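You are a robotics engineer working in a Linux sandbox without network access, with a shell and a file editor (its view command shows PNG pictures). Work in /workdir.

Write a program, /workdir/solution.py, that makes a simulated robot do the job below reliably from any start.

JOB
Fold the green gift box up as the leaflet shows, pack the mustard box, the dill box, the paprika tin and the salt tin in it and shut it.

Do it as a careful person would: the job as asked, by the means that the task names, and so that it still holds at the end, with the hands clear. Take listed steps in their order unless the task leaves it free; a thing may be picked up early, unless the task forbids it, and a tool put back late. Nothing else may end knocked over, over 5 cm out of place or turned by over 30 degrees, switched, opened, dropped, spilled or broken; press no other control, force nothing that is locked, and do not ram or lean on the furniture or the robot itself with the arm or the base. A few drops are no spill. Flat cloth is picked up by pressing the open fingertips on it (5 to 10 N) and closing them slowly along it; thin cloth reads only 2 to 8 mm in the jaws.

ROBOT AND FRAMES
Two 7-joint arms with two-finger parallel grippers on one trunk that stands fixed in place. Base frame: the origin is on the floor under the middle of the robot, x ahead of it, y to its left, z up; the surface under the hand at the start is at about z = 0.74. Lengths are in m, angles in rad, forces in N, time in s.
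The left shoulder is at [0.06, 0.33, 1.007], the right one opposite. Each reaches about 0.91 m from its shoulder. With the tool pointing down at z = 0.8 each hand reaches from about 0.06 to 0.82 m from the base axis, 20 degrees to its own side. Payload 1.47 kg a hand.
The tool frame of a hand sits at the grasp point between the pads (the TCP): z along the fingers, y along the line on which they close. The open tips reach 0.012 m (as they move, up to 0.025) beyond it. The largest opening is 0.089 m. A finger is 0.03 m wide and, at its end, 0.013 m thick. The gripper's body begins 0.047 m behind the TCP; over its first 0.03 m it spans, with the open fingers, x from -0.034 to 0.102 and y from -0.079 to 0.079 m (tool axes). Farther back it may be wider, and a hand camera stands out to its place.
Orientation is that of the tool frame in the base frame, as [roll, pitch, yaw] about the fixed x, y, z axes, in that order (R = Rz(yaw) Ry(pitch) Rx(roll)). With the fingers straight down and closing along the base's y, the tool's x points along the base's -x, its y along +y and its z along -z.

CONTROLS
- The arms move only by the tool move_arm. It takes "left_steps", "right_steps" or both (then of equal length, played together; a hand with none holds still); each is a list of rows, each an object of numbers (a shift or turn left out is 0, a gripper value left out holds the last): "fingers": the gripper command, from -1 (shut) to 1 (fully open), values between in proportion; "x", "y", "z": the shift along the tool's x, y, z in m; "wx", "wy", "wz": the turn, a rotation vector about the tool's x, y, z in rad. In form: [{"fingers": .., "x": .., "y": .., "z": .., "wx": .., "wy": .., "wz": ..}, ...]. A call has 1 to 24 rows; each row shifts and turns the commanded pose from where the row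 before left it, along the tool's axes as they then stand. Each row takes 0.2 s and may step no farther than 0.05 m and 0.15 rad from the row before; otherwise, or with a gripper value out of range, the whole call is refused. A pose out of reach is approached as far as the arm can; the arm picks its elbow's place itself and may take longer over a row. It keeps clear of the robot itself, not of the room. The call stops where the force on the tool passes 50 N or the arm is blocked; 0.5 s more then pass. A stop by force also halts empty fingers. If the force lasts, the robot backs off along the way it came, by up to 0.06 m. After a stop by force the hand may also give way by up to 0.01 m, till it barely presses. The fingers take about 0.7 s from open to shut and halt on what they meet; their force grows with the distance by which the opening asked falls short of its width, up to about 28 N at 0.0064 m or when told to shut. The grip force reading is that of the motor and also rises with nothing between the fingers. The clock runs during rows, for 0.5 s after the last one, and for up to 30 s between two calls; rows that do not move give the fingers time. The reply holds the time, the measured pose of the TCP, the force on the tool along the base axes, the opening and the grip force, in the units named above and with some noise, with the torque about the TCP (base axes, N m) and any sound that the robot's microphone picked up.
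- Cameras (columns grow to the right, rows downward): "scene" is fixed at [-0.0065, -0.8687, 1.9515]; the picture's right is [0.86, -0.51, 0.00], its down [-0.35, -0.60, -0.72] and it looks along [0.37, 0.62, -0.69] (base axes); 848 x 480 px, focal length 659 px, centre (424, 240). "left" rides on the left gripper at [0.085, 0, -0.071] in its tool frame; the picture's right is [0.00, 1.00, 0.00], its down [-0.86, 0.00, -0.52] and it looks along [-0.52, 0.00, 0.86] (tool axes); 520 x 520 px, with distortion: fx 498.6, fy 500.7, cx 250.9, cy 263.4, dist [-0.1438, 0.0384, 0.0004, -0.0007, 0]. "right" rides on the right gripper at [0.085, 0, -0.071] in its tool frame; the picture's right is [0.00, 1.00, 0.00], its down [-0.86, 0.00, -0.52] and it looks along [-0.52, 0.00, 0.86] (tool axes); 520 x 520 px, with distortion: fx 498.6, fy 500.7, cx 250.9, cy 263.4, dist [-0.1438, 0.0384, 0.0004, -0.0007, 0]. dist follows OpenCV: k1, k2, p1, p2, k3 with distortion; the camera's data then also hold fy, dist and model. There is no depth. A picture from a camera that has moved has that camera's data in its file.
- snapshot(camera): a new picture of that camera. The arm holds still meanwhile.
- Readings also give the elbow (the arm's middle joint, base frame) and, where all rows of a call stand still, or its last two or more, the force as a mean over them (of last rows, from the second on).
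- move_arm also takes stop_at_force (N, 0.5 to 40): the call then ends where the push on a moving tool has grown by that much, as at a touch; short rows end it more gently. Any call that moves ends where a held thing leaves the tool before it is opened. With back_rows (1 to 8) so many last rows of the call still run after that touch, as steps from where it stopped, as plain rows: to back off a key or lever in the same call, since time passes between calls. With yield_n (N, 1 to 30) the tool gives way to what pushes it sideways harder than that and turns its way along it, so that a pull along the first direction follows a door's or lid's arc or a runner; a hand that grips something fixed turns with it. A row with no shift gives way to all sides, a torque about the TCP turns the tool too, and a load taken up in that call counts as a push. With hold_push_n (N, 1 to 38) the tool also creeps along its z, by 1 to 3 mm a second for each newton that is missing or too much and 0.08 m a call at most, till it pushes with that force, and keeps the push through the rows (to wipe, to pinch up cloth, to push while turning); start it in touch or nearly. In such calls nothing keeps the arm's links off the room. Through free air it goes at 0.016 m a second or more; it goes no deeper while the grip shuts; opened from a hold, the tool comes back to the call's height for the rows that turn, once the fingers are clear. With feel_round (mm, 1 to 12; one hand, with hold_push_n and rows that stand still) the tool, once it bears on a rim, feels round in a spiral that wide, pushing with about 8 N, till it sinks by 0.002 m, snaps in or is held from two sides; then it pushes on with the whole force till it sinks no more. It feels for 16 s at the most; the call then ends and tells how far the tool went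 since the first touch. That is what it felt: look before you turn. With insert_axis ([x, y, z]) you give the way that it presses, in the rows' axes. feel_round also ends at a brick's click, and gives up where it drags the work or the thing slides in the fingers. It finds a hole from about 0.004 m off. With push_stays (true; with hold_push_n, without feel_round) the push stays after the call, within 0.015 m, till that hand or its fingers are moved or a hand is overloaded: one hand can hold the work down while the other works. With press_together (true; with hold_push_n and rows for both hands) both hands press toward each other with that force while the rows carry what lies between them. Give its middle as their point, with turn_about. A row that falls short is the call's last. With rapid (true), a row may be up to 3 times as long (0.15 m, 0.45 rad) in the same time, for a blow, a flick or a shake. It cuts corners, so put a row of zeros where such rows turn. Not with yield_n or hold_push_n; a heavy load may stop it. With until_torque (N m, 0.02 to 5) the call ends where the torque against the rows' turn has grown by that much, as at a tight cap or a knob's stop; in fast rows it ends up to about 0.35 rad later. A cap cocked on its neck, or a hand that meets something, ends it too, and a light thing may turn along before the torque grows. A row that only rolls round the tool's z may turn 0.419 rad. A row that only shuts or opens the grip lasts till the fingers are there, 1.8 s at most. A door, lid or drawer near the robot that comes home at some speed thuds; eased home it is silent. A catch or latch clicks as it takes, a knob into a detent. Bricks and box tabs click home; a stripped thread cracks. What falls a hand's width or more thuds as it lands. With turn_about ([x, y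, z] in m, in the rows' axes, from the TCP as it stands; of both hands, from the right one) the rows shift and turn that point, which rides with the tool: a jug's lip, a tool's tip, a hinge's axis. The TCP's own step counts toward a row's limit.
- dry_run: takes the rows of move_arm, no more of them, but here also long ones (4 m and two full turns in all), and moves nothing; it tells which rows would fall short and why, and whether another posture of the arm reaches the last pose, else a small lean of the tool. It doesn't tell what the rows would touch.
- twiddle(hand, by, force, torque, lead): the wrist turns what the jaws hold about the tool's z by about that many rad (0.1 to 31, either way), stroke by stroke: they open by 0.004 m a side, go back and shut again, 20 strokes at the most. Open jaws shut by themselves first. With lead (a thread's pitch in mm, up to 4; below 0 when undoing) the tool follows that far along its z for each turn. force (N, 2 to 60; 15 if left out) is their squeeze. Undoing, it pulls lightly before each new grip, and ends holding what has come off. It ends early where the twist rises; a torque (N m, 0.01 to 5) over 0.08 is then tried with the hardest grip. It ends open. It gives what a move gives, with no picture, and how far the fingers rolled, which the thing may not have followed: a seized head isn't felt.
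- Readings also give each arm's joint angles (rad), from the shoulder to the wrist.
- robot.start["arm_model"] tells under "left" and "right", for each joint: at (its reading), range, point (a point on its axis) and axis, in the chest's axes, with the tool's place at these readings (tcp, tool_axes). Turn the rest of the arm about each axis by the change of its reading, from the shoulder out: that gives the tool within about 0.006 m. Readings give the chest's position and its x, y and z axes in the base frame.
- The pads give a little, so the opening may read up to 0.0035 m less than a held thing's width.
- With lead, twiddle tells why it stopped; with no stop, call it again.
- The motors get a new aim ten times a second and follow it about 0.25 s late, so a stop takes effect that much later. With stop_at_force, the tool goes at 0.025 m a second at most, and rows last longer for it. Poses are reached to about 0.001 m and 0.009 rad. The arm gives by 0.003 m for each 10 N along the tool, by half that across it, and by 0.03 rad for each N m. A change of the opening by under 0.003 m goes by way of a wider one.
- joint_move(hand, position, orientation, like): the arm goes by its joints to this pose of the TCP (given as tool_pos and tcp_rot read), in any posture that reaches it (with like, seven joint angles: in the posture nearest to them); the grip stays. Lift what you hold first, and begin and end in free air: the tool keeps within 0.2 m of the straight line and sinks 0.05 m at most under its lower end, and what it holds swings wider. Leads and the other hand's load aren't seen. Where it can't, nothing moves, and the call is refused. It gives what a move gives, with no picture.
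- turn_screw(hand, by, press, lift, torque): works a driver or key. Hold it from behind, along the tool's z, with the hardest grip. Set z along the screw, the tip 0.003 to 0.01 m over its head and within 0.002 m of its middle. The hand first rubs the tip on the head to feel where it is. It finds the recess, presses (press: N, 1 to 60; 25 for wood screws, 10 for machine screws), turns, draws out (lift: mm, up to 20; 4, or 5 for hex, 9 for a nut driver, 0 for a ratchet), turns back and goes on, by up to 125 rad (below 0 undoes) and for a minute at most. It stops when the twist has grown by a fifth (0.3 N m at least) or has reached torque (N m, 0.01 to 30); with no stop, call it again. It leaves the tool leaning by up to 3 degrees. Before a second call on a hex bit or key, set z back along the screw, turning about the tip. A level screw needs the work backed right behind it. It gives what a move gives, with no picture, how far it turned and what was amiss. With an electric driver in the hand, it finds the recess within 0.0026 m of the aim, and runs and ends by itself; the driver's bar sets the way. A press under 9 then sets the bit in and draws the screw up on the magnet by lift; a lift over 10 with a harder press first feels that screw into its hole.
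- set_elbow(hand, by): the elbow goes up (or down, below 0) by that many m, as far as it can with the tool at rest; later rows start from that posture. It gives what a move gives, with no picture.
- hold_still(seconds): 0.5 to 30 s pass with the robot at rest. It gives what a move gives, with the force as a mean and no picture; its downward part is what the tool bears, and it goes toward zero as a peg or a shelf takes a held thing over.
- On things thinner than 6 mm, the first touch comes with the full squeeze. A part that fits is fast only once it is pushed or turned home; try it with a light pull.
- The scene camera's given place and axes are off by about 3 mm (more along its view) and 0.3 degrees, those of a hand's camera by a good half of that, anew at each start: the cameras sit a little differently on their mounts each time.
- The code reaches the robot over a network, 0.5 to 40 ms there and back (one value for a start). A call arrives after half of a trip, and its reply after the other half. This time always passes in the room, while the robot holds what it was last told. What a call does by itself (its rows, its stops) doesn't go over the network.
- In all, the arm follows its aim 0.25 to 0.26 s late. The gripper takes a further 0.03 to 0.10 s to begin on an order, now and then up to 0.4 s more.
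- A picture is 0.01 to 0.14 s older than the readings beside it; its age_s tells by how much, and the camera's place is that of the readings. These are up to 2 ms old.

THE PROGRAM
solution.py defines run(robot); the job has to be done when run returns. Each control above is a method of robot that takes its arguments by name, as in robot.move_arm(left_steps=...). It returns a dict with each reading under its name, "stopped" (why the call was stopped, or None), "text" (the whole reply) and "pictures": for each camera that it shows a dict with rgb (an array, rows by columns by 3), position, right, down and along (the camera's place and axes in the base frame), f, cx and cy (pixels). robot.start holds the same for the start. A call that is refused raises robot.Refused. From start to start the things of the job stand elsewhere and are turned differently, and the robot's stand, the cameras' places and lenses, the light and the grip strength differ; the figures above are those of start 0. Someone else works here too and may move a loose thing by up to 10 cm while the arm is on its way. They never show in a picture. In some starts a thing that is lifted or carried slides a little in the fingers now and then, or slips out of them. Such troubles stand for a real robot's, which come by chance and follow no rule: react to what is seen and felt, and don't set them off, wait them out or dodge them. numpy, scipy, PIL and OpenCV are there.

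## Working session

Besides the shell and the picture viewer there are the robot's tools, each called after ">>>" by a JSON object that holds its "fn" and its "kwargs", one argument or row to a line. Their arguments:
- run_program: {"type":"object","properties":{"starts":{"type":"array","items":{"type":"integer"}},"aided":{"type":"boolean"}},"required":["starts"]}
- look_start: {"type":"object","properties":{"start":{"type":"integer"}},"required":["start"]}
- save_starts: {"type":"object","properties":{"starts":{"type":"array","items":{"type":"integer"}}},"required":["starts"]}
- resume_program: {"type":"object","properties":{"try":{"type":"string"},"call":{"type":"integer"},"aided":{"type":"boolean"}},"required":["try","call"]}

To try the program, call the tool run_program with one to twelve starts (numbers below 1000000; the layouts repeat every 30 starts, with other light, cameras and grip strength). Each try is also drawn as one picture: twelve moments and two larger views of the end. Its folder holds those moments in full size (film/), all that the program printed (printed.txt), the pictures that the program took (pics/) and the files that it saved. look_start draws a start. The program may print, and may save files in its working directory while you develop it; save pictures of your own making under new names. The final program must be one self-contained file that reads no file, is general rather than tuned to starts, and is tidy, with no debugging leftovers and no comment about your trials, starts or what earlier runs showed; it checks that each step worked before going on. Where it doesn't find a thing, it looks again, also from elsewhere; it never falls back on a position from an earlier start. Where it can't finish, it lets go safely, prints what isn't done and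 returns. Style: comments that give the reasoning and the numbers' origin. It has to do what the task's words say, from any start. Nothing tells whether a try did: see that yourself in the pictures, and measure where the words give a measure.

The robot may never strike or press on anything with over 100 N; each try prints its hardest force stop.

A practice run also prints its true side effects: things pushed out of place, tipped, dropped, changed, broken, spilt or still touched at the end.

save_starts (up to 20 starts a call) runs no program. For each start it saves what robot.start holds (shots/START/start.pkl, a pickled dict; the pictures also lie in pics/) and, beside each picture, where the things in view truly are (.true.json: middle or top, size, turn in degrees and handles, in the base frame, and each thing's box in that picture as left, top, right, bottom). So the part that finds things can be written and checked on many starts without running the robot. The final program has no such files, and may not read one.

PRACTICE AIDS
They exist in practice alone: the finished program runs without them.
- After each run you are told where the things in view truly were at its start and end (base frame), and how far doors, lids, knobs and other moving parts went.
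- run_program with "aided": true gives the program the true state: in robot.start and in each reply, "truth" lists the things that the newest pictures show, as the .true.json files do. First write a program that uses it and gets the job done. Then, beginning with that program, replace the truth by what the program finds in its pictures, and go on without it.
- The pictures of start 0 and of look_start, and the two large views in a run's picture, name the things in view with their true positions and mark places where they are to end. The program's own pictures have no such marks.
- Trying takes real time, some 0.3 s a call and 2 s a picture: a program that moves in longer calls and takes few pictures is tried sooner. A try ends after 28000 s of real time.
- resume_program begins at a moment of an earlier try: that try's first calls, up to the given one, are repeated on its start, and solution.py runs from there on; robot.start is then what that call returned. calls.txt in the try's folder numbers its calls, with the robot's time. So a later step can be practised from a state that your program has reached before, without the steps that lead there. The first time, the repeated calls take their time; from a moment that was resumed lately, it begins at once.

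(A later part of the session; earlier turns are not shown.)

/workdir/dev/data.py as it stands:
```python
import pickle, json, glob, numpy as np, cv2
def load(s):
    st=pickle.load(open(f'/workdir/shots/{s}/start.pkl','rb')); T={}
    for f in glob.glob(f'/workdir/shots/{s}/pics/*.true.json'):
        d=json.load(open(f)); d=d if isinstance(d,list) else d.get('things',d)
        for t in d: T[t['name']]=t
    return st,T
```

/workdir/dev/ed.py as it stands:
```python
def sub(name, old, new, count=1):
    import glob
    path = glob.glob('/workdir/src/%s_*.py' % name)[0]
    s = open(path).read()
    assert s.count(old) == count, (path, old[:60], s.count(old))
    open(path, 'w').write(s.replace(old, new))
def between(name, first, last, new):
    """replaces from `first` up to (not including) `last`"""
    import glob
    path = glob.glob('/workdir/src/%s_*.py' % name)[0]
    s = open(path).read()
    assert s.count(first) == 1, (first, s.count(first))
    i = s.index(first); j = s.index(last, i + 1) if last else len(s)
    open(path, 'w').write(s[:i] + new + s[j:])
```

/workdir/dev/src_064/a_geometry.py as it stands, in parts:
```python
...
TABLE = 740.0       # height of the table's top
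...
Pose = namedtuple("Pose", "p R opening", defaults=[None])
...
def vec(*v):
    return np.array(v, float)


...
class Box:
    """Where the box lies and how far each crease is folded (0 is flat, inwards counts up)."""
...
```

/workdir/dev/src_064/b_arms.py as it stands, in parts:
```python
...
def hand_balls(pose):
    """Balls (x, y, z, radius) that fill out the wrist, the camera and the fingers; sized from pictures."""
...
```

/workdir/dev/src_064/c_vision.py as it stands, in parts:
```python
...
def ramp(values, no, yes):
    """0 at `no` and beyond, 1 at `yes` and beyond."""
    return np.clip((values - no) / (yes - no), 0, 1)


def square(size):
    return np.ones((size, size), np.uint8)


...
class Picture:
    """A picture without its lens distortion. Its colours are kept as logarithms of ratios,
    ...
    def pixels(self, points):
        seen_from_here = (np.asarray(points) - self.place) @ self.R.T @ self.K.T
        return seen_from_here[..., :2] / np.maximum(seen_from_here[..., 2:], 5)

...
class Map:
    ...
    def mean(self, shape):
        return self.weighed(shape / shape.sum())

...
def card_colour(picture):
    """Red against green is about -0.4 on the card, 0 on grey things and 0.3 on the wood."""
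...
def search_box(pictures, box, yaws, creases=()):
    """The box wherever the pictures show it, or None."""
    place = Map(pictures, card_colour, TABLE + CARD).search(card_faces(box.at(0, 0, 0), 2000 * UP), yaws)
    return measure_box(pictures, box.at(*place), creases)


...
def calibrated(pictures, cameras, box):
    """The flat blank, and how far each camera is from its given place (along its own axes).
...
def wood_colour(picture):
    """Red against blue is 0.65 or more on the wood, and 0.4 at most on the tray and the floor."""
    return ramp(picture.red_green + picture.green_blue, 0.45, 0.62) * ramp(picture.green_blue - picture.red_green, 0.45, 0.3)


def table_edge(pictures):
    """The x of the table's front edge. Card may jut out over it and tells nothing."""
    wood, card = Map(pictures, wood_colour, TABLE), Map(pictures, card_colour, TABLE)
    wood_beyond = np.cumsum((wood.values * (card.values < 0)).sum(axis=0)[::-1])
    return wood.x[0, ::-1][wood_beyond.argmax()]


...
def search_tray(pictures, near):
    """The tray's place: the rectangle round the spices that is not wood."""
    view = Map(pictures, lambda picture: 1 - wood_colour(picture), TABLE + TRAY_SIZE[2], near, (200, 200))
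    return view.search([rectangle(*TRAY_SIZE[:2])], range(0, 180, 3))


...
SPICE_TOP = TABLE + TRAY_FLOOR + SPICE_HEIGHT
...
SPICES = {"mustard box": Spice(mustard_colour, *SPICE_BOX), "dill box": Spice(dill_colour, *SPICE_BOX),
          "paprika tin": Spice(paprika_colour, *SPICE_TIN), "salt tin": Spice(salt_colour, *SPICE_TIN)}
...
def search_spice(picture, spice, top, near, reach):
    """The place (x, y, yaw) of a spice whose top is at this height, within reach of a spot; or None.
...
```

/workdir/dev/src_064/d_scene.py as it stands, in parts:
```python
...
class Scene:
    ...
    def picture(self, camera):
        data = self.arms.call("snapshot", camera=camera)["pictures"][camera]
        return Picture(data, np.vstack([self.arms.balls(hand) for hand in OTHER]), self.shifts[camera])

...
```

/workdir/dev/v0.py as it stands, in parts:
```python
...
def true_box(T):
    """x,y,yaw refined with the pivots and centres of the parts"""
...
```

```bash
cd /workdir; sed -n 1,330p src/e_steps.py
```

```text
# ---------------------------------------------------------------------------
# The steps of the job.
#
# A crease springs back by 20 degrees at least, and keeps about 0.59 of the
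# angle at which it has been held for a few seconds. Whatever is to stay upright
# by itself is therefore bent to 150 degrees or more.
# ---------------------------------------------------------------------------

PAD = 7.5           # thickness of a fingertip
FACE = 15.0         # half the width of a finger
HAND_AT = {-1: "left", 1: "right"}


def on_arc(radius, angle, outside=0.0):
    """(away from the box, up) from a crease, for a point of its flap, `outside` mm off the middle layer."""
    return radius * cos(angle) + outside * sin(angle), CARD / 2 + radius * sin(angle) - outside * cos(angle)


def holder_pose(box, u, v, towards, lean, camera=1):
    """Shut fingers standing on the floor with their lowest edge at (u, v), the wrist leaning away."""
    towards = unit([*towards, 0])
    return box.pose((u, v, CARD), leaning(towards, lean), camera * towards, 0, (camera * FACE, 0))


class Flap:
    """Poses of fingers that work on a flap of the floor from outside, with their flat side."""

    def __init__(self, box, outwards, length, opening=0, along=0.0, camera=1):
        self.box, self.outwards, self.length, self.opening, self.camera = box, outwards, length, opening, camera
        self.crease = outwards * [HALF_U, HALF_V, 0] + along * np.cross(UP, outwards)
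        self.inwards = box.R @ -outwards

    def finger(self, out, w, lean=0):
        """The fingers' leading edge `out` mm from the crease and w mm above the table."""
        return self.box.pose(self.crease + out * self.outwards + w * UP, leaning(self.outwards, lean),
                             -self.camera * self.outwards, self.opening, (self.camera * FACE, 0))

    def beside(self, w):
        return self.finger(self.length + 8, w)

    def on(self, radius, angle, lean=0):
        return self.finger(*on_arc(radius, angle, CARD / 2), lean)


class Step:
    """A step of the job, done chiefly by the hand on one side of the box (1: right, -1: left)."""

    yaws = (-90, -105, -75, -120, -60)      # headings of the box to choose from; at -90 its front faces the robot
    margin = 15                             # mm between card and tray
    least = {}                              # the angles that these creases have at least once the step is done
    disturbed = ()                          # other creases that it may change
    tilt, seen_from = 0, None               # how they are looked at

    def __init__(self, scene, side):
        self.scene, self.arms, self.side = scene, scene.arms, side

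    @property
    def hand(self):
        return HAND_AT[self.side]

    @property
    def box(self):
        return self.scene.box

    def paths(self, box):
        """(hand, poses): the farthest poses of each stretch of the work, by which a place for it is chosen."""
        raise NotImplementedError

    def act(self):
        raise NotImplementedError

    def done(self):
        self.scene.survey(self.hand, [*self.least, *self.disturbed], self.tilt, self.seen_from)
        return all(self.box.folds.get(crease, 0) >= angle for crease, angle in self.least.items())

    def suits(self, box, strain, spare):
        """Whether the step can be done with the box there, with that many mm to spare."""
        return (box.x - self.scene.edge >= 60 + spare and self.scene.tray_gap(box) >= self.margin + spare
                and all(self.scene.effort(hand, poses) <= strain for hand, poses in self.paths(box)))

    def expect(self, folds):
        self.scene.box = self.box.folded(folds)

    def pinch(self, hand):
        """Shuts the fingers on a single layer of card, which reads 3 mm."""
        if not 1.5 < self.arms.grip(hand, 0) < 8:
            raise Failed(f"the {hand} hand has missed the card")

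    def floor_holder(self, box):
        """The other hand, standing on the half of the floor that is farther from this side."""
        return holder_pose(box, -50 * self.side, -12, (-self.side, -1), 20, -1)

    def hold_down(self, pose, force):
        hand = OTHER[self.hand]
        if hand not in self.arms.holding:
            self.scene.let_go()
            self.scene.reach(hand, shifted(pose, 2 * UP))
            self.arms.hold_down(hand, force)

    def press_down_to(self, goal, newtons):
        """The arm gives by up to 1 mm a newton: aims lower till the hand is at the goal's height."""
        arms, hand = self.arms, self.hand
        for _ in range(12):
            short = arms.pose(hand).p[2] - goal.p[2]
            if short < 2:
                break
            spare = newtons - arms.force(hand)[2]
            arms.move(hand, [shifted(arms.aim[hand], -UP * np.clip(0.5 * spare, 0, min(short, 4)))] * 3)
        arms.wait(6)

    def find_edge(self, flap, newtons, twist=0):
        """Sets the fingertips on the table beside the flap's 3 mm edge and pushes on that edge."""
        arms, hand = self.arms, self.hand
        above, below = (swung(flap.beside(w), np.zeros(3), UP, twist) for w in (5, -6))
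        arms.move(hand, [above], 15)
        if not arms.touch(hand, below):     # the flap juts out over the table's edge
            arms.move(hand, [shifted(arms.aim[hand], UP * (TABLE + 0.5 - arms.tip(hand)[2]))])
        arms.push(hand, [arms.aim[hand]] * 7, 3 * flap.inwards, in_touch=False)
        arms.push(hand, [arms.aim[hand]] * 5, newtons * flap.inwards)

    def get_under(self, flap, newtons):
        """Gets the open fingers under a flap that lies flat on the table.

        Friction lifts its edge, but a fingertip never gets lower on that edge than where it began.
        So one finger lifts the edge while the other stays low and then takes it over."""
        arms, hand, twist = self.arms, self.hand, 5
        self.find_edge(flap, newtons, twist)
        corner, tip = flap.opening / 2 + PAD, tip_length(flap.opening)
        first, second = vec(FACE, corner, tip), vec(FACE, -corner, tip - 13)
        tilt = math.degrees(math.asin(13 / (2 * corner)))

        def push(path):
            arms.push(hand, path, newtons * flap.inwards)

        # The edge draws back by about 1.5 mm as it rises.
        push([shifted(swung(arms.aim[hand], first, -flap.inwards, tilt * share), share * (16 * UP + 1.5 * flap.inwards))
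              for share in np.linspace(0, 1, 7)[1:]])
        level = swung(arms.aim[hand], first, UP, -twist)
        twisted = swung(level, second, UP, -twist)
        push([level, twisted, twisted] + [swung(twisted, second, flap.inwards, tilt * k / 3) for k in range(1, 4)])
        level = swung(arms.aim[hand], second, UP, twist)
        push([shifted(swung(level, second, np.cross(flap.inwards, UP), lean), lift * UP)
              for lift, lean in ((0, 0), (5, 8), (9, 16), (12, 24), (15, 32), (18, 40))])
        arms.move(hand, [flap.finger(flap.length - 18, 28, 48), flap.finger(flap.length - 30, 31, 55)], 6)


class RaiseFront(Step):
    """Done wherever the blank lies, for only a raised wall gives a good hold to slide it by."""

    name = "raise the front wall"
    least = {"front": 83}       # leaning out farther, it would hold its ears in the way of the side walls
    disturbed = (("front ear", -1), ("front ear", 1))
    sway = 70       # the robot places the elbows itself, up to this far from where they are planned

    def suits(self, box, strain, spare):
        return True

    def plan(self, room, sway):
        """The working hand's side, its flap while it lifts the wall and while it creases it, and the pose
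        of the hand that holds the floor down behind the wall; or None.

        While the wall is lifted the hands are in line, or the blank would turn. Wall and ears swing
        past the holder with `room` mm to spare."""
        box, scene = self.box, self.scene
        swept = [block for angle in range(80, 161, 10) for block in card_blocks(box.folded({"front": angle}), ("front", *self.disturbed))]

        def rated(hand, poses):
            """The effort that the poses take, and the room."""
            chain, effort = self.arms.chains[hand], scene.effort(hand, poses)
            if effort > DOABLE:
                return math.inf, None
            return effort, np.vstack([chain.balls(q, 0, sway) for q in chain.follow(poses)])

        @functools.cache
        def working(hand, lift_u, crease_u, camera):
            lift, crease = (Flap(box, -V, WALL, 0, u, camera) for u in (lift_u, crease_u))
            return lift, crease, *rated(hand, [lift.beside(60), lift.beside(0), lift.on(46, 100), crease.finger(-62, 28)])

        @functools.cache
        def holding(hand, lean, u, azimuth, camera):
            pose = holder_pose(box, u, 35, (cos(azimuth), sin(azimuth)), lean, camera)
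            if gap_to_blocks(hand_balls(pose), swept) < room:
                return pose, math.inf, None
            return pose, *rated(hand, [backed(pose, 50), pose])

        azimuths = (-30, -15, *range(0, 181, 30), 195, 210)
        stands = itertools.product((25, 32, 40, 50), (-75, -60, -40, 40, 60, 75), azimuths, (1, -1))
        works = itertools.product(OTHER, (-45, -25, 25, 45), (-40, 40), (-1, 1))    # clear of the thumb notch
        best, least = None, math.inf
        for stand, (hand, lift_u, crease_u, camera) in itertools.product(stands, works):
            lean, u = stand[:2]
            if abs(u - lift_u) > 50:
                continue
            lift, crease, effort, worker = working(hand, lift_u, crease_u, camera)
            cost = effort + lean / 25 + abs(u - lift_u) / 100 + abs(u - crease_u) / 200
            if cost < least:
                pose, effort, holder = holding(OTHER[hand], *stand)
                uncrossed = SIDE_OF[hand] * (crease.finger(0, 0).p - backed(pose, 250).p)[1] > -40
                if cost + effort < least and uncrossed and gap_between(worker, holder) > 10:
                    best, least = (-SIDE_OF[hand], lift, crease, pose), cost + effort
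        return best

    def drag_nearer(self):
        """Presses the open fingers on the blank and drags it towards where the farther shoulder is nearest.
        It follows the fingertips by about half of their way."""
        scene, arms, box = self.scene, self.arms, self.box
        places = (box.at(box.x + x, box.y + y, box.yaw) for x, y in itertools.product(range(-90, 91, 10), repeat=2))
        places = sorted(places, key=lambda place: max(np.linalg.norm(place.origin - chain.shoulder) for chain in arms.chains.values()))
        goal = next((place for place in places if place.x > scene.edge + 70 and scene.tray_gap(place) > 15), box)
        way = goal.origin - box.origin
        poses = [box.pose((0, 20, CARD + 2), -UP, x, 70) for x in (U, V, -U, -V)]
        effort, hand, pose = min(((scene.effort(hand, [pose, shifted(pose, way)]), hand, pose) for hand in OTHER for pose in poses),
                                 key=lambda choice: choice[0])
        if effort < math.inf and way.any():
            scene.reach(hand, pose)
            arms.push(hand, [arms.aim[hand]] * 6, -12 * UP)
            arms.push(hand, [shifted(arms.aim[hand], way * k / 12) for k in range(1, 13)], -12 * UP)
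            scene.box = goal
            scene.withdraw(hand)
            scene.survey(hand)

    def planned(self):
        """Drags the blank till there is a plan. Each drag that was in vain lets the margins shrink;
        an ear that brushes the holder only bends and turns the blank a little."""
        margins = [(6, self.sway), (6, 70), (1, 65), (-3, 60)]
        for drags in range(5):
            for room, sway in dict.fromkeys(margins[:drags + 2]):
                if plan := self.plan(room, sway):
                    return plan
            self.drag_nearer()
        raise Failed("the hands cannot both get at the blank")

    def lift_edge(self, flap, angles, newtons):
        """Takes the edge along its arc by friction, pushing it towards the crease all the while."""
        arms, hand = self.arms, self.hand

        def spoke(a):
            return flap.length * (UP * sin(a) - flap.inwards * cos(a))

        for a0, a1 in zip(angles, angles[1:]):
            path = [shifted(arms.aim[hand], spoke(a) - spoke(a0)) for a in np.linspace(a0, a1, 5)[1:]]
            arms.push(hand, path, -newtons * unit(spoke((a0 + a1) / 2)))
            if arms.force(hand) @ flap.inwards > -0.3 * newtons:
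                raise Failed("the front wall's edge has slipped off the fingers")

    def act(self):
        self.scene.let_go()
        self.side, flap, crease, holder = self.planned()
        self.sway += 15     # a further try leaves the arms more room
        arms, hand, angle = self.arms, self.hand, self.box.folds.get("front", 0)
        # The table's friction (0.45) alone would barely bear the push on the edge, so the holder pulls against it.
        self.hold_down(holder, -30 * UP - 6 * flap.inwards)
        self.scene.reach(hand, flap.beside(12))
        if angle < 6:
            # The first stroke leaves the edge 8 mm up, so that the second can begin from below it.
            self.find_edge(flap, 13)
            self.lift_edge(flap, (0, 12, 28), 13)
            arms.move(hand, [flap.finger(WALL + 3, 24)], 10)
        if angle < 30:
            arms.move(hand, [flap.finger(WALL + 4, 2.5)], 10)
            arms.push(hand, [arms.aim[hand]] * 5, 3 * flap.inwards, in_touch=False)
            arms.push(hand, [arms.aim[hand]] * 3, 9 * flap.inwards)
            self.lift_edge(flap, max(angle, 8) + vec(6, 22, 38), 9)
        arms.move(hand, [flap.finger(25, 36), flap.finger(0, 44), flap.on(46, 100), crease.on(48, 120), crease.on(50, 135)], 8)
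        # Beyond 135 degrees the ears bear on the side flaps and have to bend: the tips press on the top edge.
        arms.move(hand, [crease.finger(-52, 38), crease.finger(-62, 28)], 6)
        self.press_down_to(crease.finger(-62, 33), 22)
        arms.move(hand, [crease.finger(-62, 50), crease.finger(-56, 70), crease.finger(-30, 110)], 12)
        self.expect({"front": 87, **dict.fromkeys(self.disturbed, -16)})
        self.scene.busy.discard(hand)
        self.scene.let_go()


class LiftBack(Step):
    """Back wall, lid and tuck flap come up in one piece, as their creases are still stiff."""

    name = "lift the back wall"
    yaws = (0, 15, -15, 30, -30)    # the hand leans far out over the tuck flap, which it can only do at its own side
    least = {"back": 25}

    def flap(self, box):
        return Flap(box, V, TUCK_V - HALF_V, 46)

    def holder(self, box):
        return holder_pose(box, 0, -5, (0, -1), 25)

    def paths(self, box):
        flap = self.flap(box)
        return [("right", [self.holder(box)]),
                ("left", [flap.beside(0), flap.on(195, 8, 55), flap.on(195, 95, 55), flap.on(260, 38, 55)])]

    def suits(self, box, strain, spare):
        return self.flap(box).beside(0).p[0] > self.scene.edge + 35 and super().suits(box, strain, spare)    # both tips on the table

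    def act(self):
        arms, flap = self.arms, self.flap(self.box)
        self.hold_down(self.holder(self.box), -22 * UP)
        self.scene.reach("left", flap.beside(12))
        self.get_under(flap, 5)
        arms.move("left", [flap.on(195, a, 55) for a in range(15, 96, 10)], 25)
        arms.move("left", [flap.on(200, a, 55) for a in (80, 65, 50, 38)] + [flap.on(260, 38, 55)], 35)
        self.expect({"back": 40})
        self.scene.busy.discard("left")
        self.scene.let_go()


class CreaseBack(Step):
    """The hand takes the lid and folds the back wall far forward with it. The lid is kept upright
    meanwhile, so it leans back afterwards and leaves the box open."""

    name = "crease the back wall"
    yaws = LiftBack.yaws
    drift = 26              # the box is drawn forward this far, or wall and lid would lock against each other
    margin = 15 + drift
    least = {"back": 80}
    disturbed = ("lid", ("back ear", -1), ("back ear", 1))
    tilt = 30

    def grip(self, box, wall, lid, ahead=0, opening=0):
        """The fingers over the tuck flap and on to the lid, for these slopes of back wall and lid."""
        out, w = on_arc(WALL, wall)
        along = vec(0, cos(lid), sin(lid))
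        # The gripper's body begins 47 mm behind the TCP; it stays 4 mm off the tuck's edge.
        point = vec(0, HALF_V + out - ahead, w) + along * (LID + TUCK - 43)
        return Pose(box.to_base(point), box.R @ axes(-along, U), opening)

    def paths(self, box):
        return [("left", [backed(self.grip(box, 40, 40), 70), self.grip(box, 125, 130, 24), self.grip(box, 158, 90, 26)])]
```

```bash
cd /workdir; cat > dev/replay0.py <<'EOF'
# replays find_blank / find_tray / best_place on the pictures of a clean run
import sys, glob, json, pickle, os, time
sys.path.insert(0,'/workdir/dev')
src = ''.join(open(f).read() for f in sorted(glob.glob('/workdir/src/[a-f]_*.py')))
exec(src)
from PIL import Image
from fake import Fake
np.set_printoptions(precision=1, suppress=True)
def load(p, shift=np.zeros(3)):
    data = json.load(open(p[:-4] + '.json')); data['rgb'] = np.array(Image.open(p).convert('RGB'))
    balls = []
    if 'scene' not in p:
        C = np.array([data['right'], data['down'], data['along']]).T
        T = np.array([[0,1,0],[-0.855,0,-0.518],[-0.518,0,0.855]]).T
        R = C @ T.T
        balls = hand_balls(Pose(1000*np.array(data['position']) - R @ vec(85,0,-71), R, 89))
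    return Picture(data, balls, shift)
def first(d):
    pics = sorted(p for p in glob.glob(d + '/pics/*.png') if not os.path.basename(p).startswith('000'))
    P = [load(p) for p in pics[:6]]
    box = search_box(P[:3], Box(0,0,0), range(-180,180,6))
    box, shifts = calibrated(P[3:6], ('left','left','right'), box)
    return pics, P, box, shifts
if __name__ == '__main__':
    for d in sys.argv[1:]:
        pics, P, box, shifts = first(d)
        n = int(d.split('start')[-1])
        print(d, 'box', box.x, box.y, box.yaw, 'edge', table_edge(P[3:6]), 'true', json.load(open('/workdir/dev/edges.json'))[str(n % 30)], flush=True)
EOF
OMP_NUM_THREADS=1 python dev/replay0.py runs/064_start168 runs/064_start169
python - <<'EOF'
from PIL import Image
import glob
for s,ns in ((168,['008_left','010_left','014_right','016_right','019_right','022_right','025_right','030_left']),(169,['007_left','009_left','013_right','015_right','018_right','021_right','025_right','097_left'])):
    im=Image.new('RGB',(1400,700))
    for i,n in enumerate(ns):
        im.paste(Image.open(f'/workdir/runs/064_start{s}/pics/{n}.png').convert('RGB').resize((350,350)),(350*(i%4),350*(i//4)))
    im.save(f'/tmp/m{s}.png')
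EOF
```

```text
runs/064_start168 box 586.3609700814171 81.81809483051546 -91.85870937663655 edge 723.0 true 484.0
runs/064_start169 box 497.99765753106936 256.6136364923807 -103.94044759159553 edge 660.0 true 384.0
```

View /tmp/m168.png

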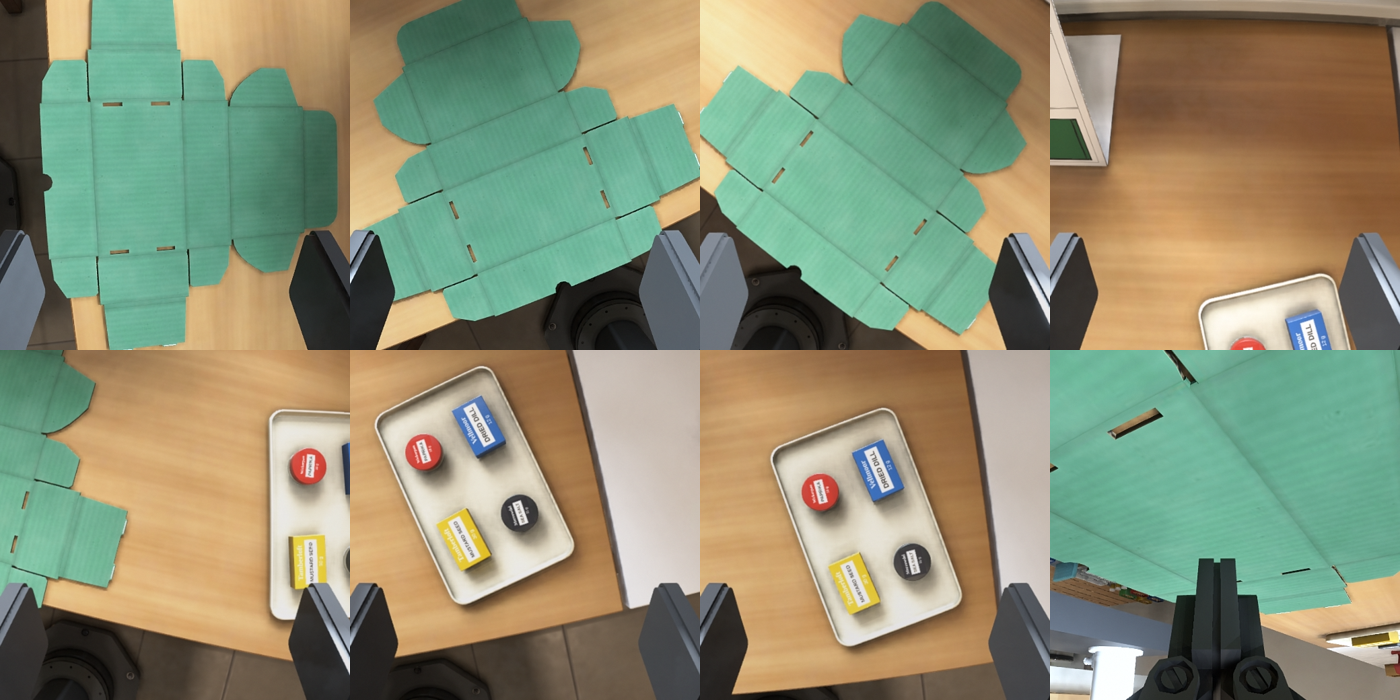

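View /tmp/m169.png

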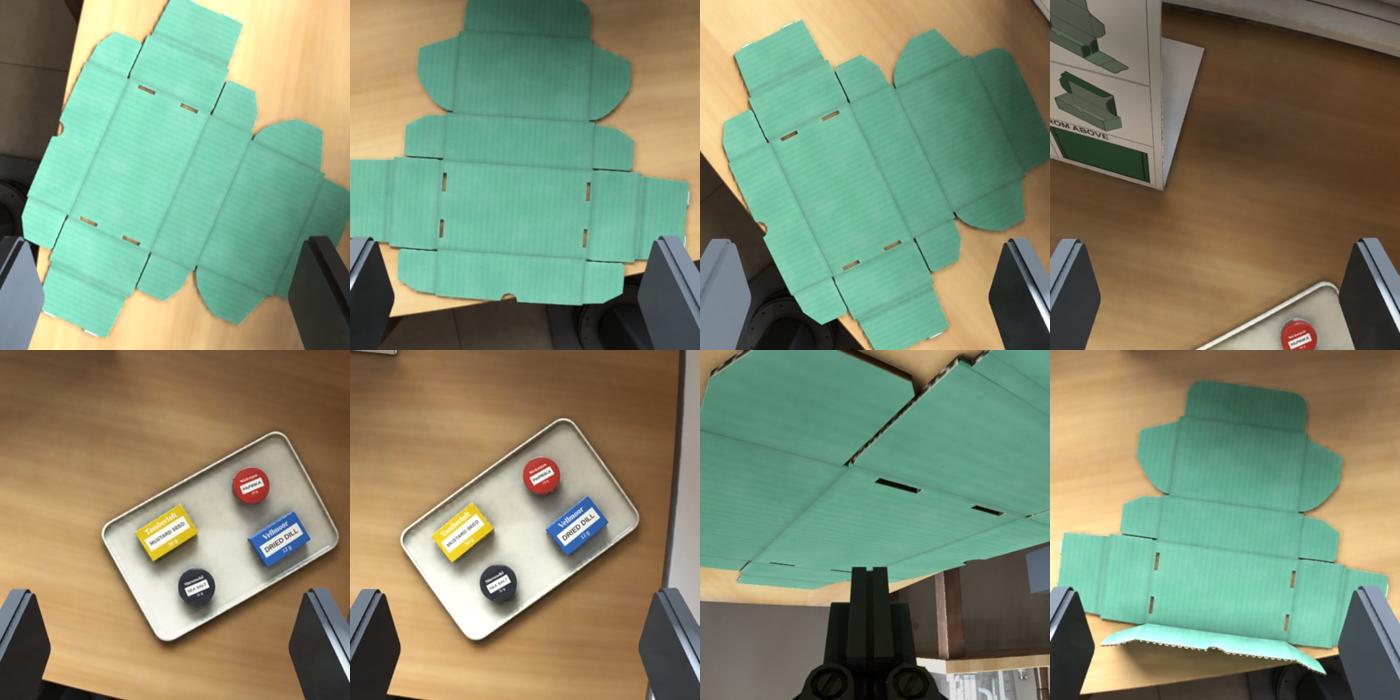

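```bash
cd /workdir; ls runs | sed 's/_start.*//' | sort | uniq -c | awk '$1>=3' | tr '\n' ' '; echo; cat > dev/edge_data.py <<'EOF'
import sys; sys.path.insert(0,'/workdir/dev')
from replay0 import *
E=json.load(open('/workdir/dev/edges.json')); out={}
for d in sorted(glob.glob('/workdir/runs/0[3-6]*_start*')):
    n=int(d.split('start')[-1])
    pics = sorted(p for p in glob.glob(d + '/pics/*.png') if not os.path.basename(p).startswith('000'))
    names=[os.path.basename(p)[4:-4] for p in pics[:6]]
    if names!=['left','right','scene','left','left','right']: continue
    out[n]=pics[:6]
print(len(out), sorted(out))
pickle.dump(out,open('/tmp/edge_sets.pkl','wb'))
EOF
python dev/edge_data.py
```

```text
      3 010       3 011       3 012       3 013       8 027       6 028       4 029       6 031       6 033       8 034       8 036       4 037       4 038       6 039       8 040       8 042       7 046       8 048       3 049      12 050      12 051      12 052      12 060       8 063      12 064 
90 [0, 1, 2, 3, 4, 5, 6, 7, 8, 9, 10, 11, 12, 13, 14, 15, 16, 17, 18, 19, 20, 21, 22, 23, 24, 25, 26, 27, 28, 29, 120, 121, 122, 123, 124, 125, 126, 127, 128, 129, 130, 131, 132, 133, 134, 135, 136, 137, 138, 139, 140, 141, 142, 143, 144, 145, 146, 147, 148, 149, 150, 151, 152, 153, 154, 155, 156, 157, 158, 159, 160, 161, 162, 163, 164, 165, 166, 167, 168, 169, 170, 171, 172, 173, 174, 175, 176, 177, 178, 179]
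```

```bash
cd /workdir; cat > dev/edge_cache.py <<'EOF'
import sys; sys.path.insert(0,'/workdir/dev')
from replay0 import *
import v0
from data import load as dload
sets=pickle.load(open('/tmp/edge_sets.pkl','rb')); out={}
for n,pics in sets.items():
    st,T=dload(n%30); b,_=v0.true_box(T)
    out[n]=(pics[3:6],(b.x,b.y,b.yaw))
pickle.dump(out,open('/tmp/edge_cache.pkl','wb'))
im=Image.new('RGB',(10*150,9*150))
for i,(n,(p,b)) in enumerate(sorted(out.items())):
    im.paste(Image.open(p[0]).convert('RGB').resize((150,150)),(150*(i%10),150*(i//10)))
im.save('/tmp/all.png')
E=json.load(open('/workdir/dev/edges.json'))
print([round(out[n][1][0]-E[str(n)]) for n in range(30)])
for n,(p,b) in sorted(out.items()):
    e=table_edge([load(q) for q in p])-E[str(n%30)]
    if abs(e)>5: print(n,e)
EOF
OMP_NUM_THREADS=1 python dev/edge_cache.py
```

```text
[156, 108, 166, 206, 177, 126, 154, 133, 156, 128, 120, 123, 169, 192, 141, 112, 152, 113, 103, 114, 169, 154, 94, 124, 158, 110, 155, 125, 107, 120]
0 12.0
3 7.0
7 -7.0
10 6.0
11 -46.0
12 9.0
14 7.0
16 13.0
22 -8.0
23 8.0
24 11.0
26 -49.0
29 8.0
120 12.0
123 7.0
127 -7.0
130 6.0
131 -46.0
132 6.0
134 7.0
136 10.0
141 7.0
142 -8.0
144 8.0
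146 -46.0
149 8.0
150 12.0
160 9.0
161 -46.0
162 6.0
166 10.0
168 239.0
169 276.0
171 7.0
172 -11.0
174 11.0
176 -49.0
```

View /tmp/all.png

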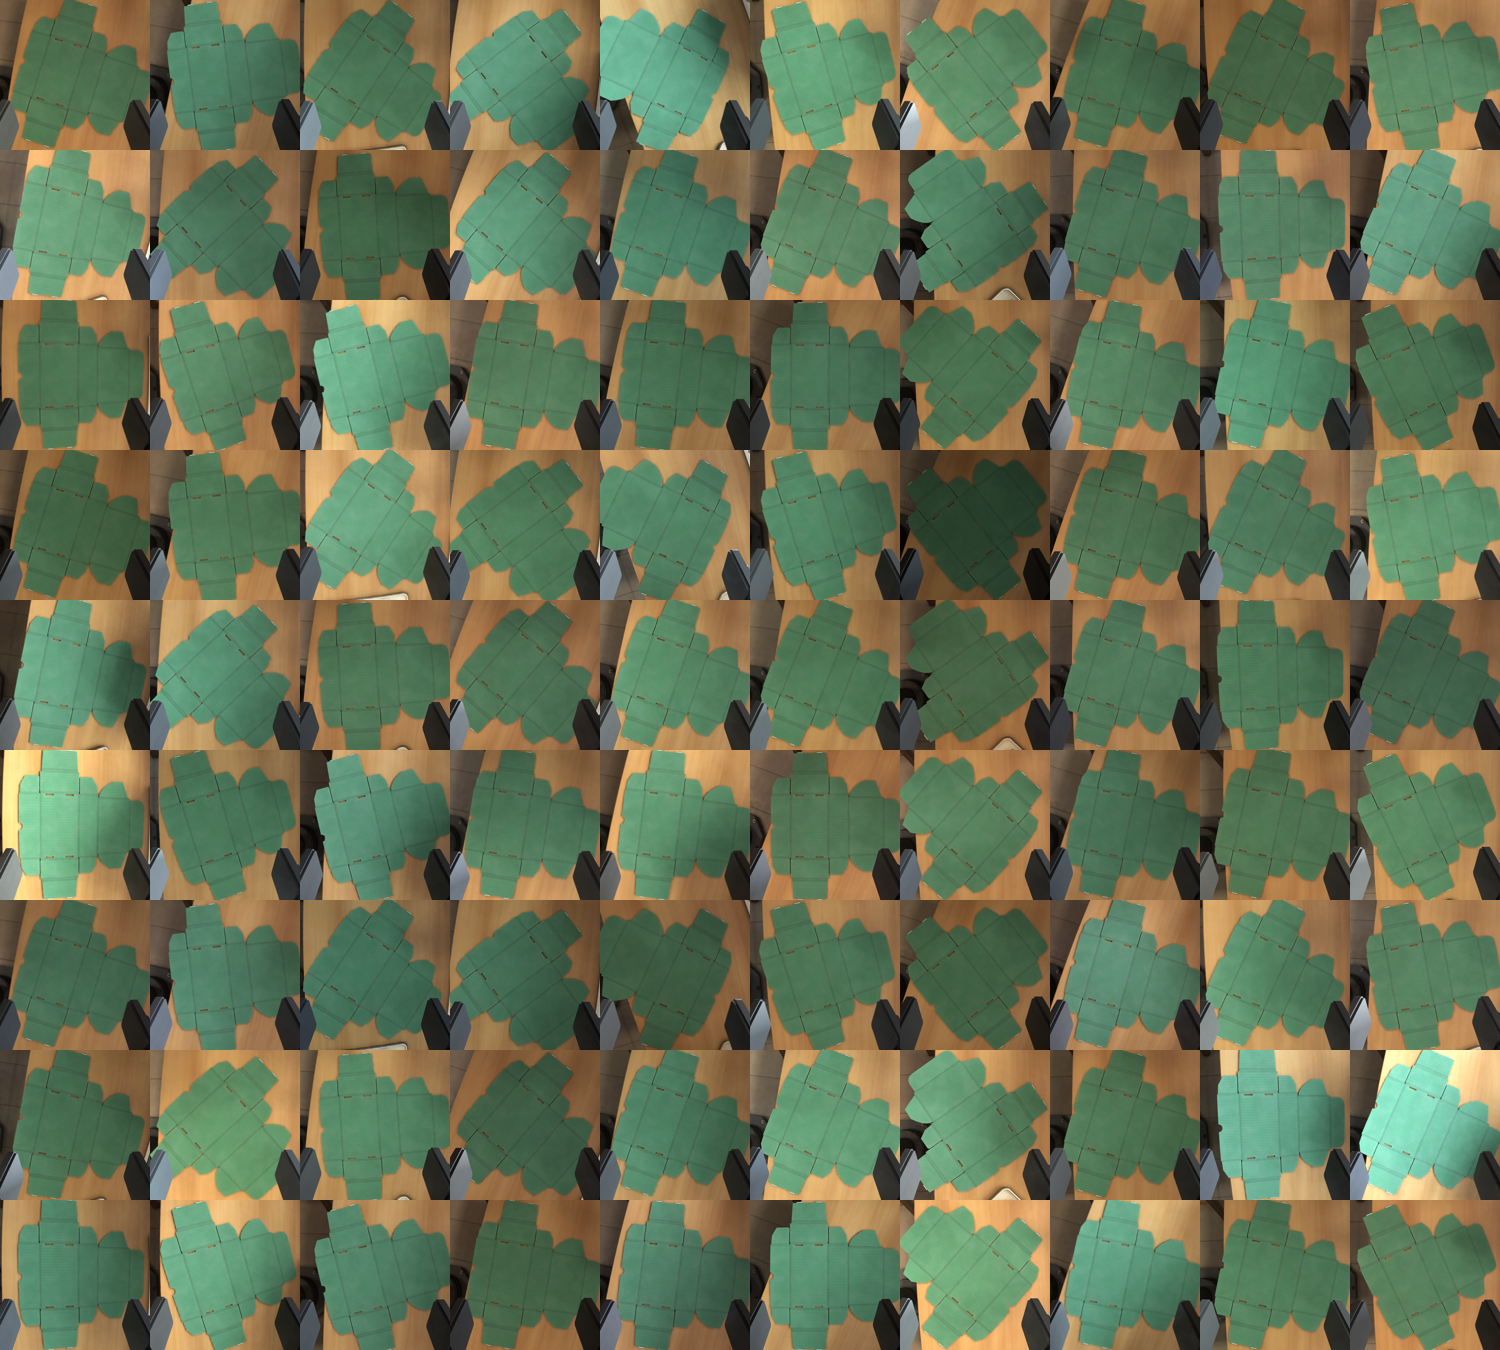

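```bash
cd /workdir; cat > dev/edge_stats.py <<'EOF'
import sys; sys.path.insert(0,'/workdir/dev')
from replay0 import *
C=pickle.load(open('/tmp/edge_cache.pkl','rb')); E=json.load(open('/workdir/dev/edges.json'))
rows=[]
for n,(p,b) in sorted(C.items()):
    e=E[str(n%30)]; e-=47*(n%30 in (11,26))*0
    W,F=[],[]
    for q in p:
        P=load(q)
        x,y=np.meshgrid(np.arange(200,900,6.),np.arange(-300,520,6.))
        px=P.pixels(np.dstack([x,y,np.full(x.shape,TABLE)])).round().astype(int)
        ok=(px>15).all(2)&(px<505).all(2); px=np.clip(px,0,519); g=lambda a:a[px[...,1],px[...,0]]
        card=cv2.dilate(np.uint8(card_colour(P)>0.2),square(15))
        ok&=(g(P.seen)>0)&(g(card)==0)
        f=np.dstack([g(P.rgb[...,0]-P.rgb[...,2]),g(P.red_green+P.green_blue),g(P.green_blue-P.red_green)])
        W.append(f[ok&(x>e+20)&(x<e+250)]); F.append(f[ok&(x<e-60)])
    W=np.vstack(W);F=np.vstack(F)
    pw=np.percentile(W,[10,50],axis=0); pf=np.percentile(F,[50,97],axis=0) if len(F) else np.zeros((2,3))
    rows.append((n,*pw[:,0],*pw[:,1],*np.percentile(W[:,2],[50,95]),*pf[:,0],*pf[:,1],len(F)))
rows=np.array(rows); np.set_printoptions(precision=2,suppress=True,linewidth=150)
print('n, wood R-B p10 p50, ratio p10 p50, hue p50 p95, floor R-B p50 p97, ratio p50 p97, cells')
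print(rows[np.argsort(rows[:,4])[:10]]); print(rows[np.argsort(-rows[:,8])[:8]]); print(rows[np.argsort(-rows[:,10])[:5]]); print(rows[np.argsort(rows[:,2])[:4]])
EOF
OMP_NUM_THREADS=1 python dev/edge_stats.py
python - <<'EOF'
import pickle
from PIL import Image
C=pickle.load(open('/tmp/edge_cache.pkl','rb'))
im=Image.new('RGB',(1200,800))
for j,n in enumerate((11,26)):
    for i,p in enumerate(C[n][0]): im.paste(Image.open(p).convert('RGB').resize((400,400)),(400*i,400*j))
im.save('/tmp/m.png')
EOF
```

```text
n, wood R-B p10 p50, ratio p10 p50, hue p50 p95, floor R-B p50 p97, ratio p50 p97, cells
[[169.    76.07  86.72   0.39   0.49   0.17   0.28  27.49  30.22   0.35   0.38  61.  ]
 [168.    81.66  89.18   0.4    0.52   0.17   0.19   4.72   9.88   0.18   0.32 100.  ]
 [  4.    81.72  87.75   0.48   0.54   0.21   0.23   3.15   5.48   0.11   0.26  41.  ]
 [177.    78.66  96.95   0.53   0.6    0.19   0.21  33.11  37.49   0.42   0.45  60.  ]
 [  3.    90.28  96.59   0.52   0.61   0.2    0.24   0.     0.     0.     0.     0.  ]
 [142.    73.08  90.29   0.55   0.61   0.16   0.19   6.86  22.41   0.29   0.43 187.  ]
 [ 14.    64.01  79.35   0.57   0.62   0.19   0.23   0.     0.     0.     0.     0.  ]
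 [170.    81.71  89.3    0.6    0.62   0.2    0.23   0.     0.     0.     0.     0.  ]
 [ 19.    90.32  97.63   0.57   0.62   0.17   0.2   31.55  34.37   0.46   0.49  76.  ]
 [ 28.    75.84  85.69   0.61   0.63   0.26   0.28   3.76   8.21   0.15   0.26  59.  ]]
[[176.    80.59 130.21   0.74   0.77   0.18   0.24   9.01  51.64   0.34   0.46 158.  ]
 [  6.    94.69 102.54   0.74   0.77   0.18   0.21  43.45  48.08   0.34   0.36  28.  ]
 [121.    86.14  93.95   0.77   0.8    0.18   0.21  40.81  45.78   0.43   0.45 138.  ]
 [146.    88.14 104.41   0.78   0.81   0.16   0.19   7.7   44.22   0.39   0.48 124.  ]
 [166.    57.86 103.29   0.67   0.74   0.19   0.21  13.17  43.95   0.33   0.47 155.  ]
 [145.    71.75 107.18   0.77   0.81   0.13   0.16  37.49  43.82   0.41   0.44 163.  ]
 [127.    78.44  89.92   0.78   0.81   0.16   0.18  38.98  43.18   0.44   0.46  40.  ]
 [ 27.    86.05  94.05   0.71   0.74   0.15   0.18  35.62  41.52   0.38   0.4   69.  ]]
[[136.    63.85  87.99   0.74   0.85   0.16   0.2   13.13  38.88   0.36   0.52 160.  ]
 [173.    80.63  85.9    0.78   0.81   0.15   0.18  33.95  37.77   0.49   0.51  34.  ]
 [156.    77.72  85.6    0.8    0.85   0.17   0.21  37.06  40.22   0.48   0.5   28.  ]
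 [ 25.    66.99  85.72   0.69   0.73   0.18   0.22  28.86  34.02   0.45   0.5  155.  ]
 [172.    73.47  80.35   0.6    0.66   0.18   0.24  10.42  28.98   0.39   0.49 244.  ]]
[[126.    52.74  62.76   0.83   0.87   0.19   0.23  24.64  27.03   0.44   0.47  31.  ]
 [ 11.    68.52  72.75   0.68   0.75   0.14   0.17   4.94  11.99   0.23   0.37  47.  ]
 [152.    67.52  72.81   0.6    0.64   0.2    0.22   0.     0.     0.     0.     0.  ]
 [154.    72.73  76.93   0.75   0.8    0.14   0.17   5.25   9.46   0.28   0.41  59.  ]]
```

View /tmp/m.png

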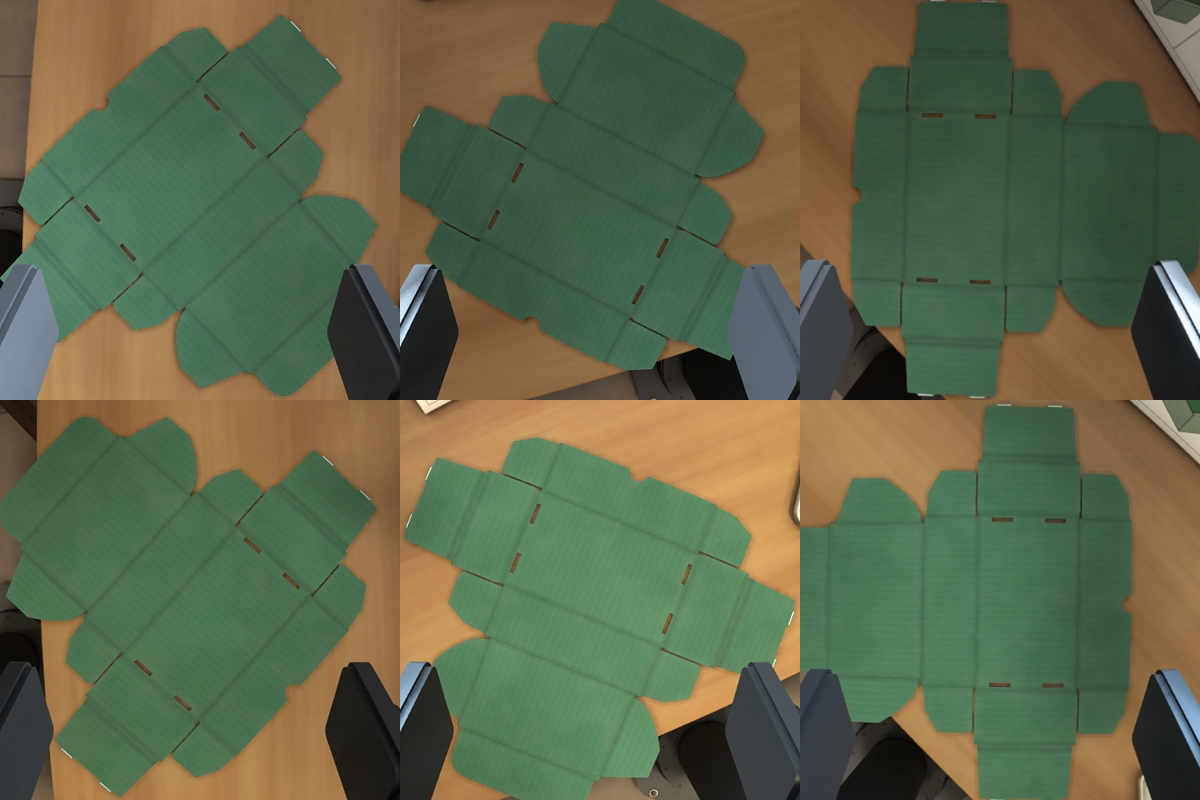

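```bash
cd /workdir/dev; python - <<'EOF'
from ed import *
sub('c','''    """Red against blue is 0.65 or more on the wood, and 0.4 at most on the tray and the floor."""
    return ramp(picture.red_green + picture.green_blue, 0.45, 0.62) * ramp(picture.green_blue - picture.red_green, 0.45, 0.3)
''','''    """Red against blue is 0.65 or more on the wood, and 0.4 at most on the tray and the floor.
    A long exposure makes the wood paler, but then its red exceeds its blue by 75 levels or more."""
    warm = np.maximum(ramp(picture.red_green + picture.green_blue, 0.45, 0.62),
                      ramp(picture.rgb[..., 0] - picture.rgb[..., 2], 50, 70))
    return warm * ramp(picture.green_blue - picture.red_green, 0.45, 0.3)
''')
EOF
cd /workdir; cat > dev/expo.py <<'EOF'
# edge, tray and spice finders under changed exposure
import sys; sys.path.insert(0,'/workdir/dev')
import replay0
from replay0 import *
import v0
from data import load as dload
C=pickle.load(open('/tmp/edge_cache.pkl','rb')); E=json.load(open('/workdir/dev/edges.json')); E['11']-=46; E['26']-=48
def loadk(p,k):
    data = json.load(open(p[:-4] + '.json')); rgb = np.array(Image.open(p).convert('RGB'))/255.
    data['rgb']=255*(1-(1-rgb)**k)
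    Cm = np.array([data['right'], data['down'], data['along']]).T
    T = np.array([[0,1,0],[-0.855,0,-0.518],[-0.518,0,0.855]]).T; R = Cm @ T.T
    return Picture(data, hand_balls(Pose(1000*np.array(data['position']) - R @ vec(85,0,-71), R, 89)), np.zeros(3))
def old_wood(picture): return ramp(picture.red_green + picture.green_blue, 0.45, 0.62) * ramp(picture.green_blue - picture.red_green, 0.45, 0.3)
if __name__=='__main__':
  for k in map(float,sys.argv[1:]):
    bad=[];tr=[];sp=[]
    for n,(p,b) in sorted(C.items()):
        e=table_edge([loadk(q,k) for q in p])-E[str(n%30)]
        if abs(e)>14: bad.append((n,int(e)))
        st,T=dload(n%30); pos={m:1000*np.array(T[m]['centre'][:2]) for m in SPICES}; mid=np.mean(list(pos.values()),axis=0)
        d=os.path.dirname(p[0]); later=[q for q in sorted(glob.glob(d+'/*_right.png')) if q>p[2]][:5]
        def off(q):
            j=json.load(open(q[:-4]+'.json')); a=np.array(j['along']); o=1000*np.array(j['position']); return np.linalg.norm((o+a*(TABLE-o[2])/a[2])[:2]-mid)+1e3*(o[2]<1000)
        q=min(later,key=off)
        if off(q)>40: tr.append((n,'noview')); continue
        P=loadk(q,k); t=search_tray([P],mid)
        new=replay0.wood_colour; replay0.wood_colour=old_wood; t0=search_tray([loadk(q,1)],mid); replay0.wood_colour=new
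        dy=(t[2]-t0[2]+90)%180-90
        if np.linalg.norm(t[:2]-t0[:2])>7 or abs(dy)>4: tr.append((n,(t[:2]-t0[:2]).round().tolist(),dy))
        for m in SPICES:
            s=search_spice(P,SPICES[m],SPICE_TOP,mid,110)
            if s is None or np.linalg.norm(s[:2]-pos[m])>9: sp.append((n,m[0],None if s is None else (s[:2]-pos[m]).round().tolist()))
    print('k',k,'edge',bad,'\n tray',tr,'\n spice',sp,flush=True)
EOF
(OMP_NUM_THREADS=1 timeout 550 python dev/expo.py 1 0.6 > /tmp/e1.txt 2>&1 &  OMP_NUM_THREADS=1 timeout 550 python dev/expo.py 1.6 2.2 > /tmp/e2.txt 2>&1; wait); cat /tmp/e1.txt /tmp/e2.txt
```

```text
k 1.0 edge [] 
 tray [] 
 spice []
k 0.6 edge [] 
 tray [] 
 spice []
k 1.6 edge [(120, 15), (169, 66)] 
 tray [] 
 spice []
k 2.2 edge [(4, 238), (120, 15), (140, 46), (168, 251), (169, 282), (177, 202)] 
 tray [] 
 spice [(4, 's', None), (6, 's', None), (13, 's', None), (22, 's', None), (122, 's', None), (142, 's', None), (157, 's', None), (158, 's', None), (166, 's', None), (168, 's', None), (169, 's', None)]
```

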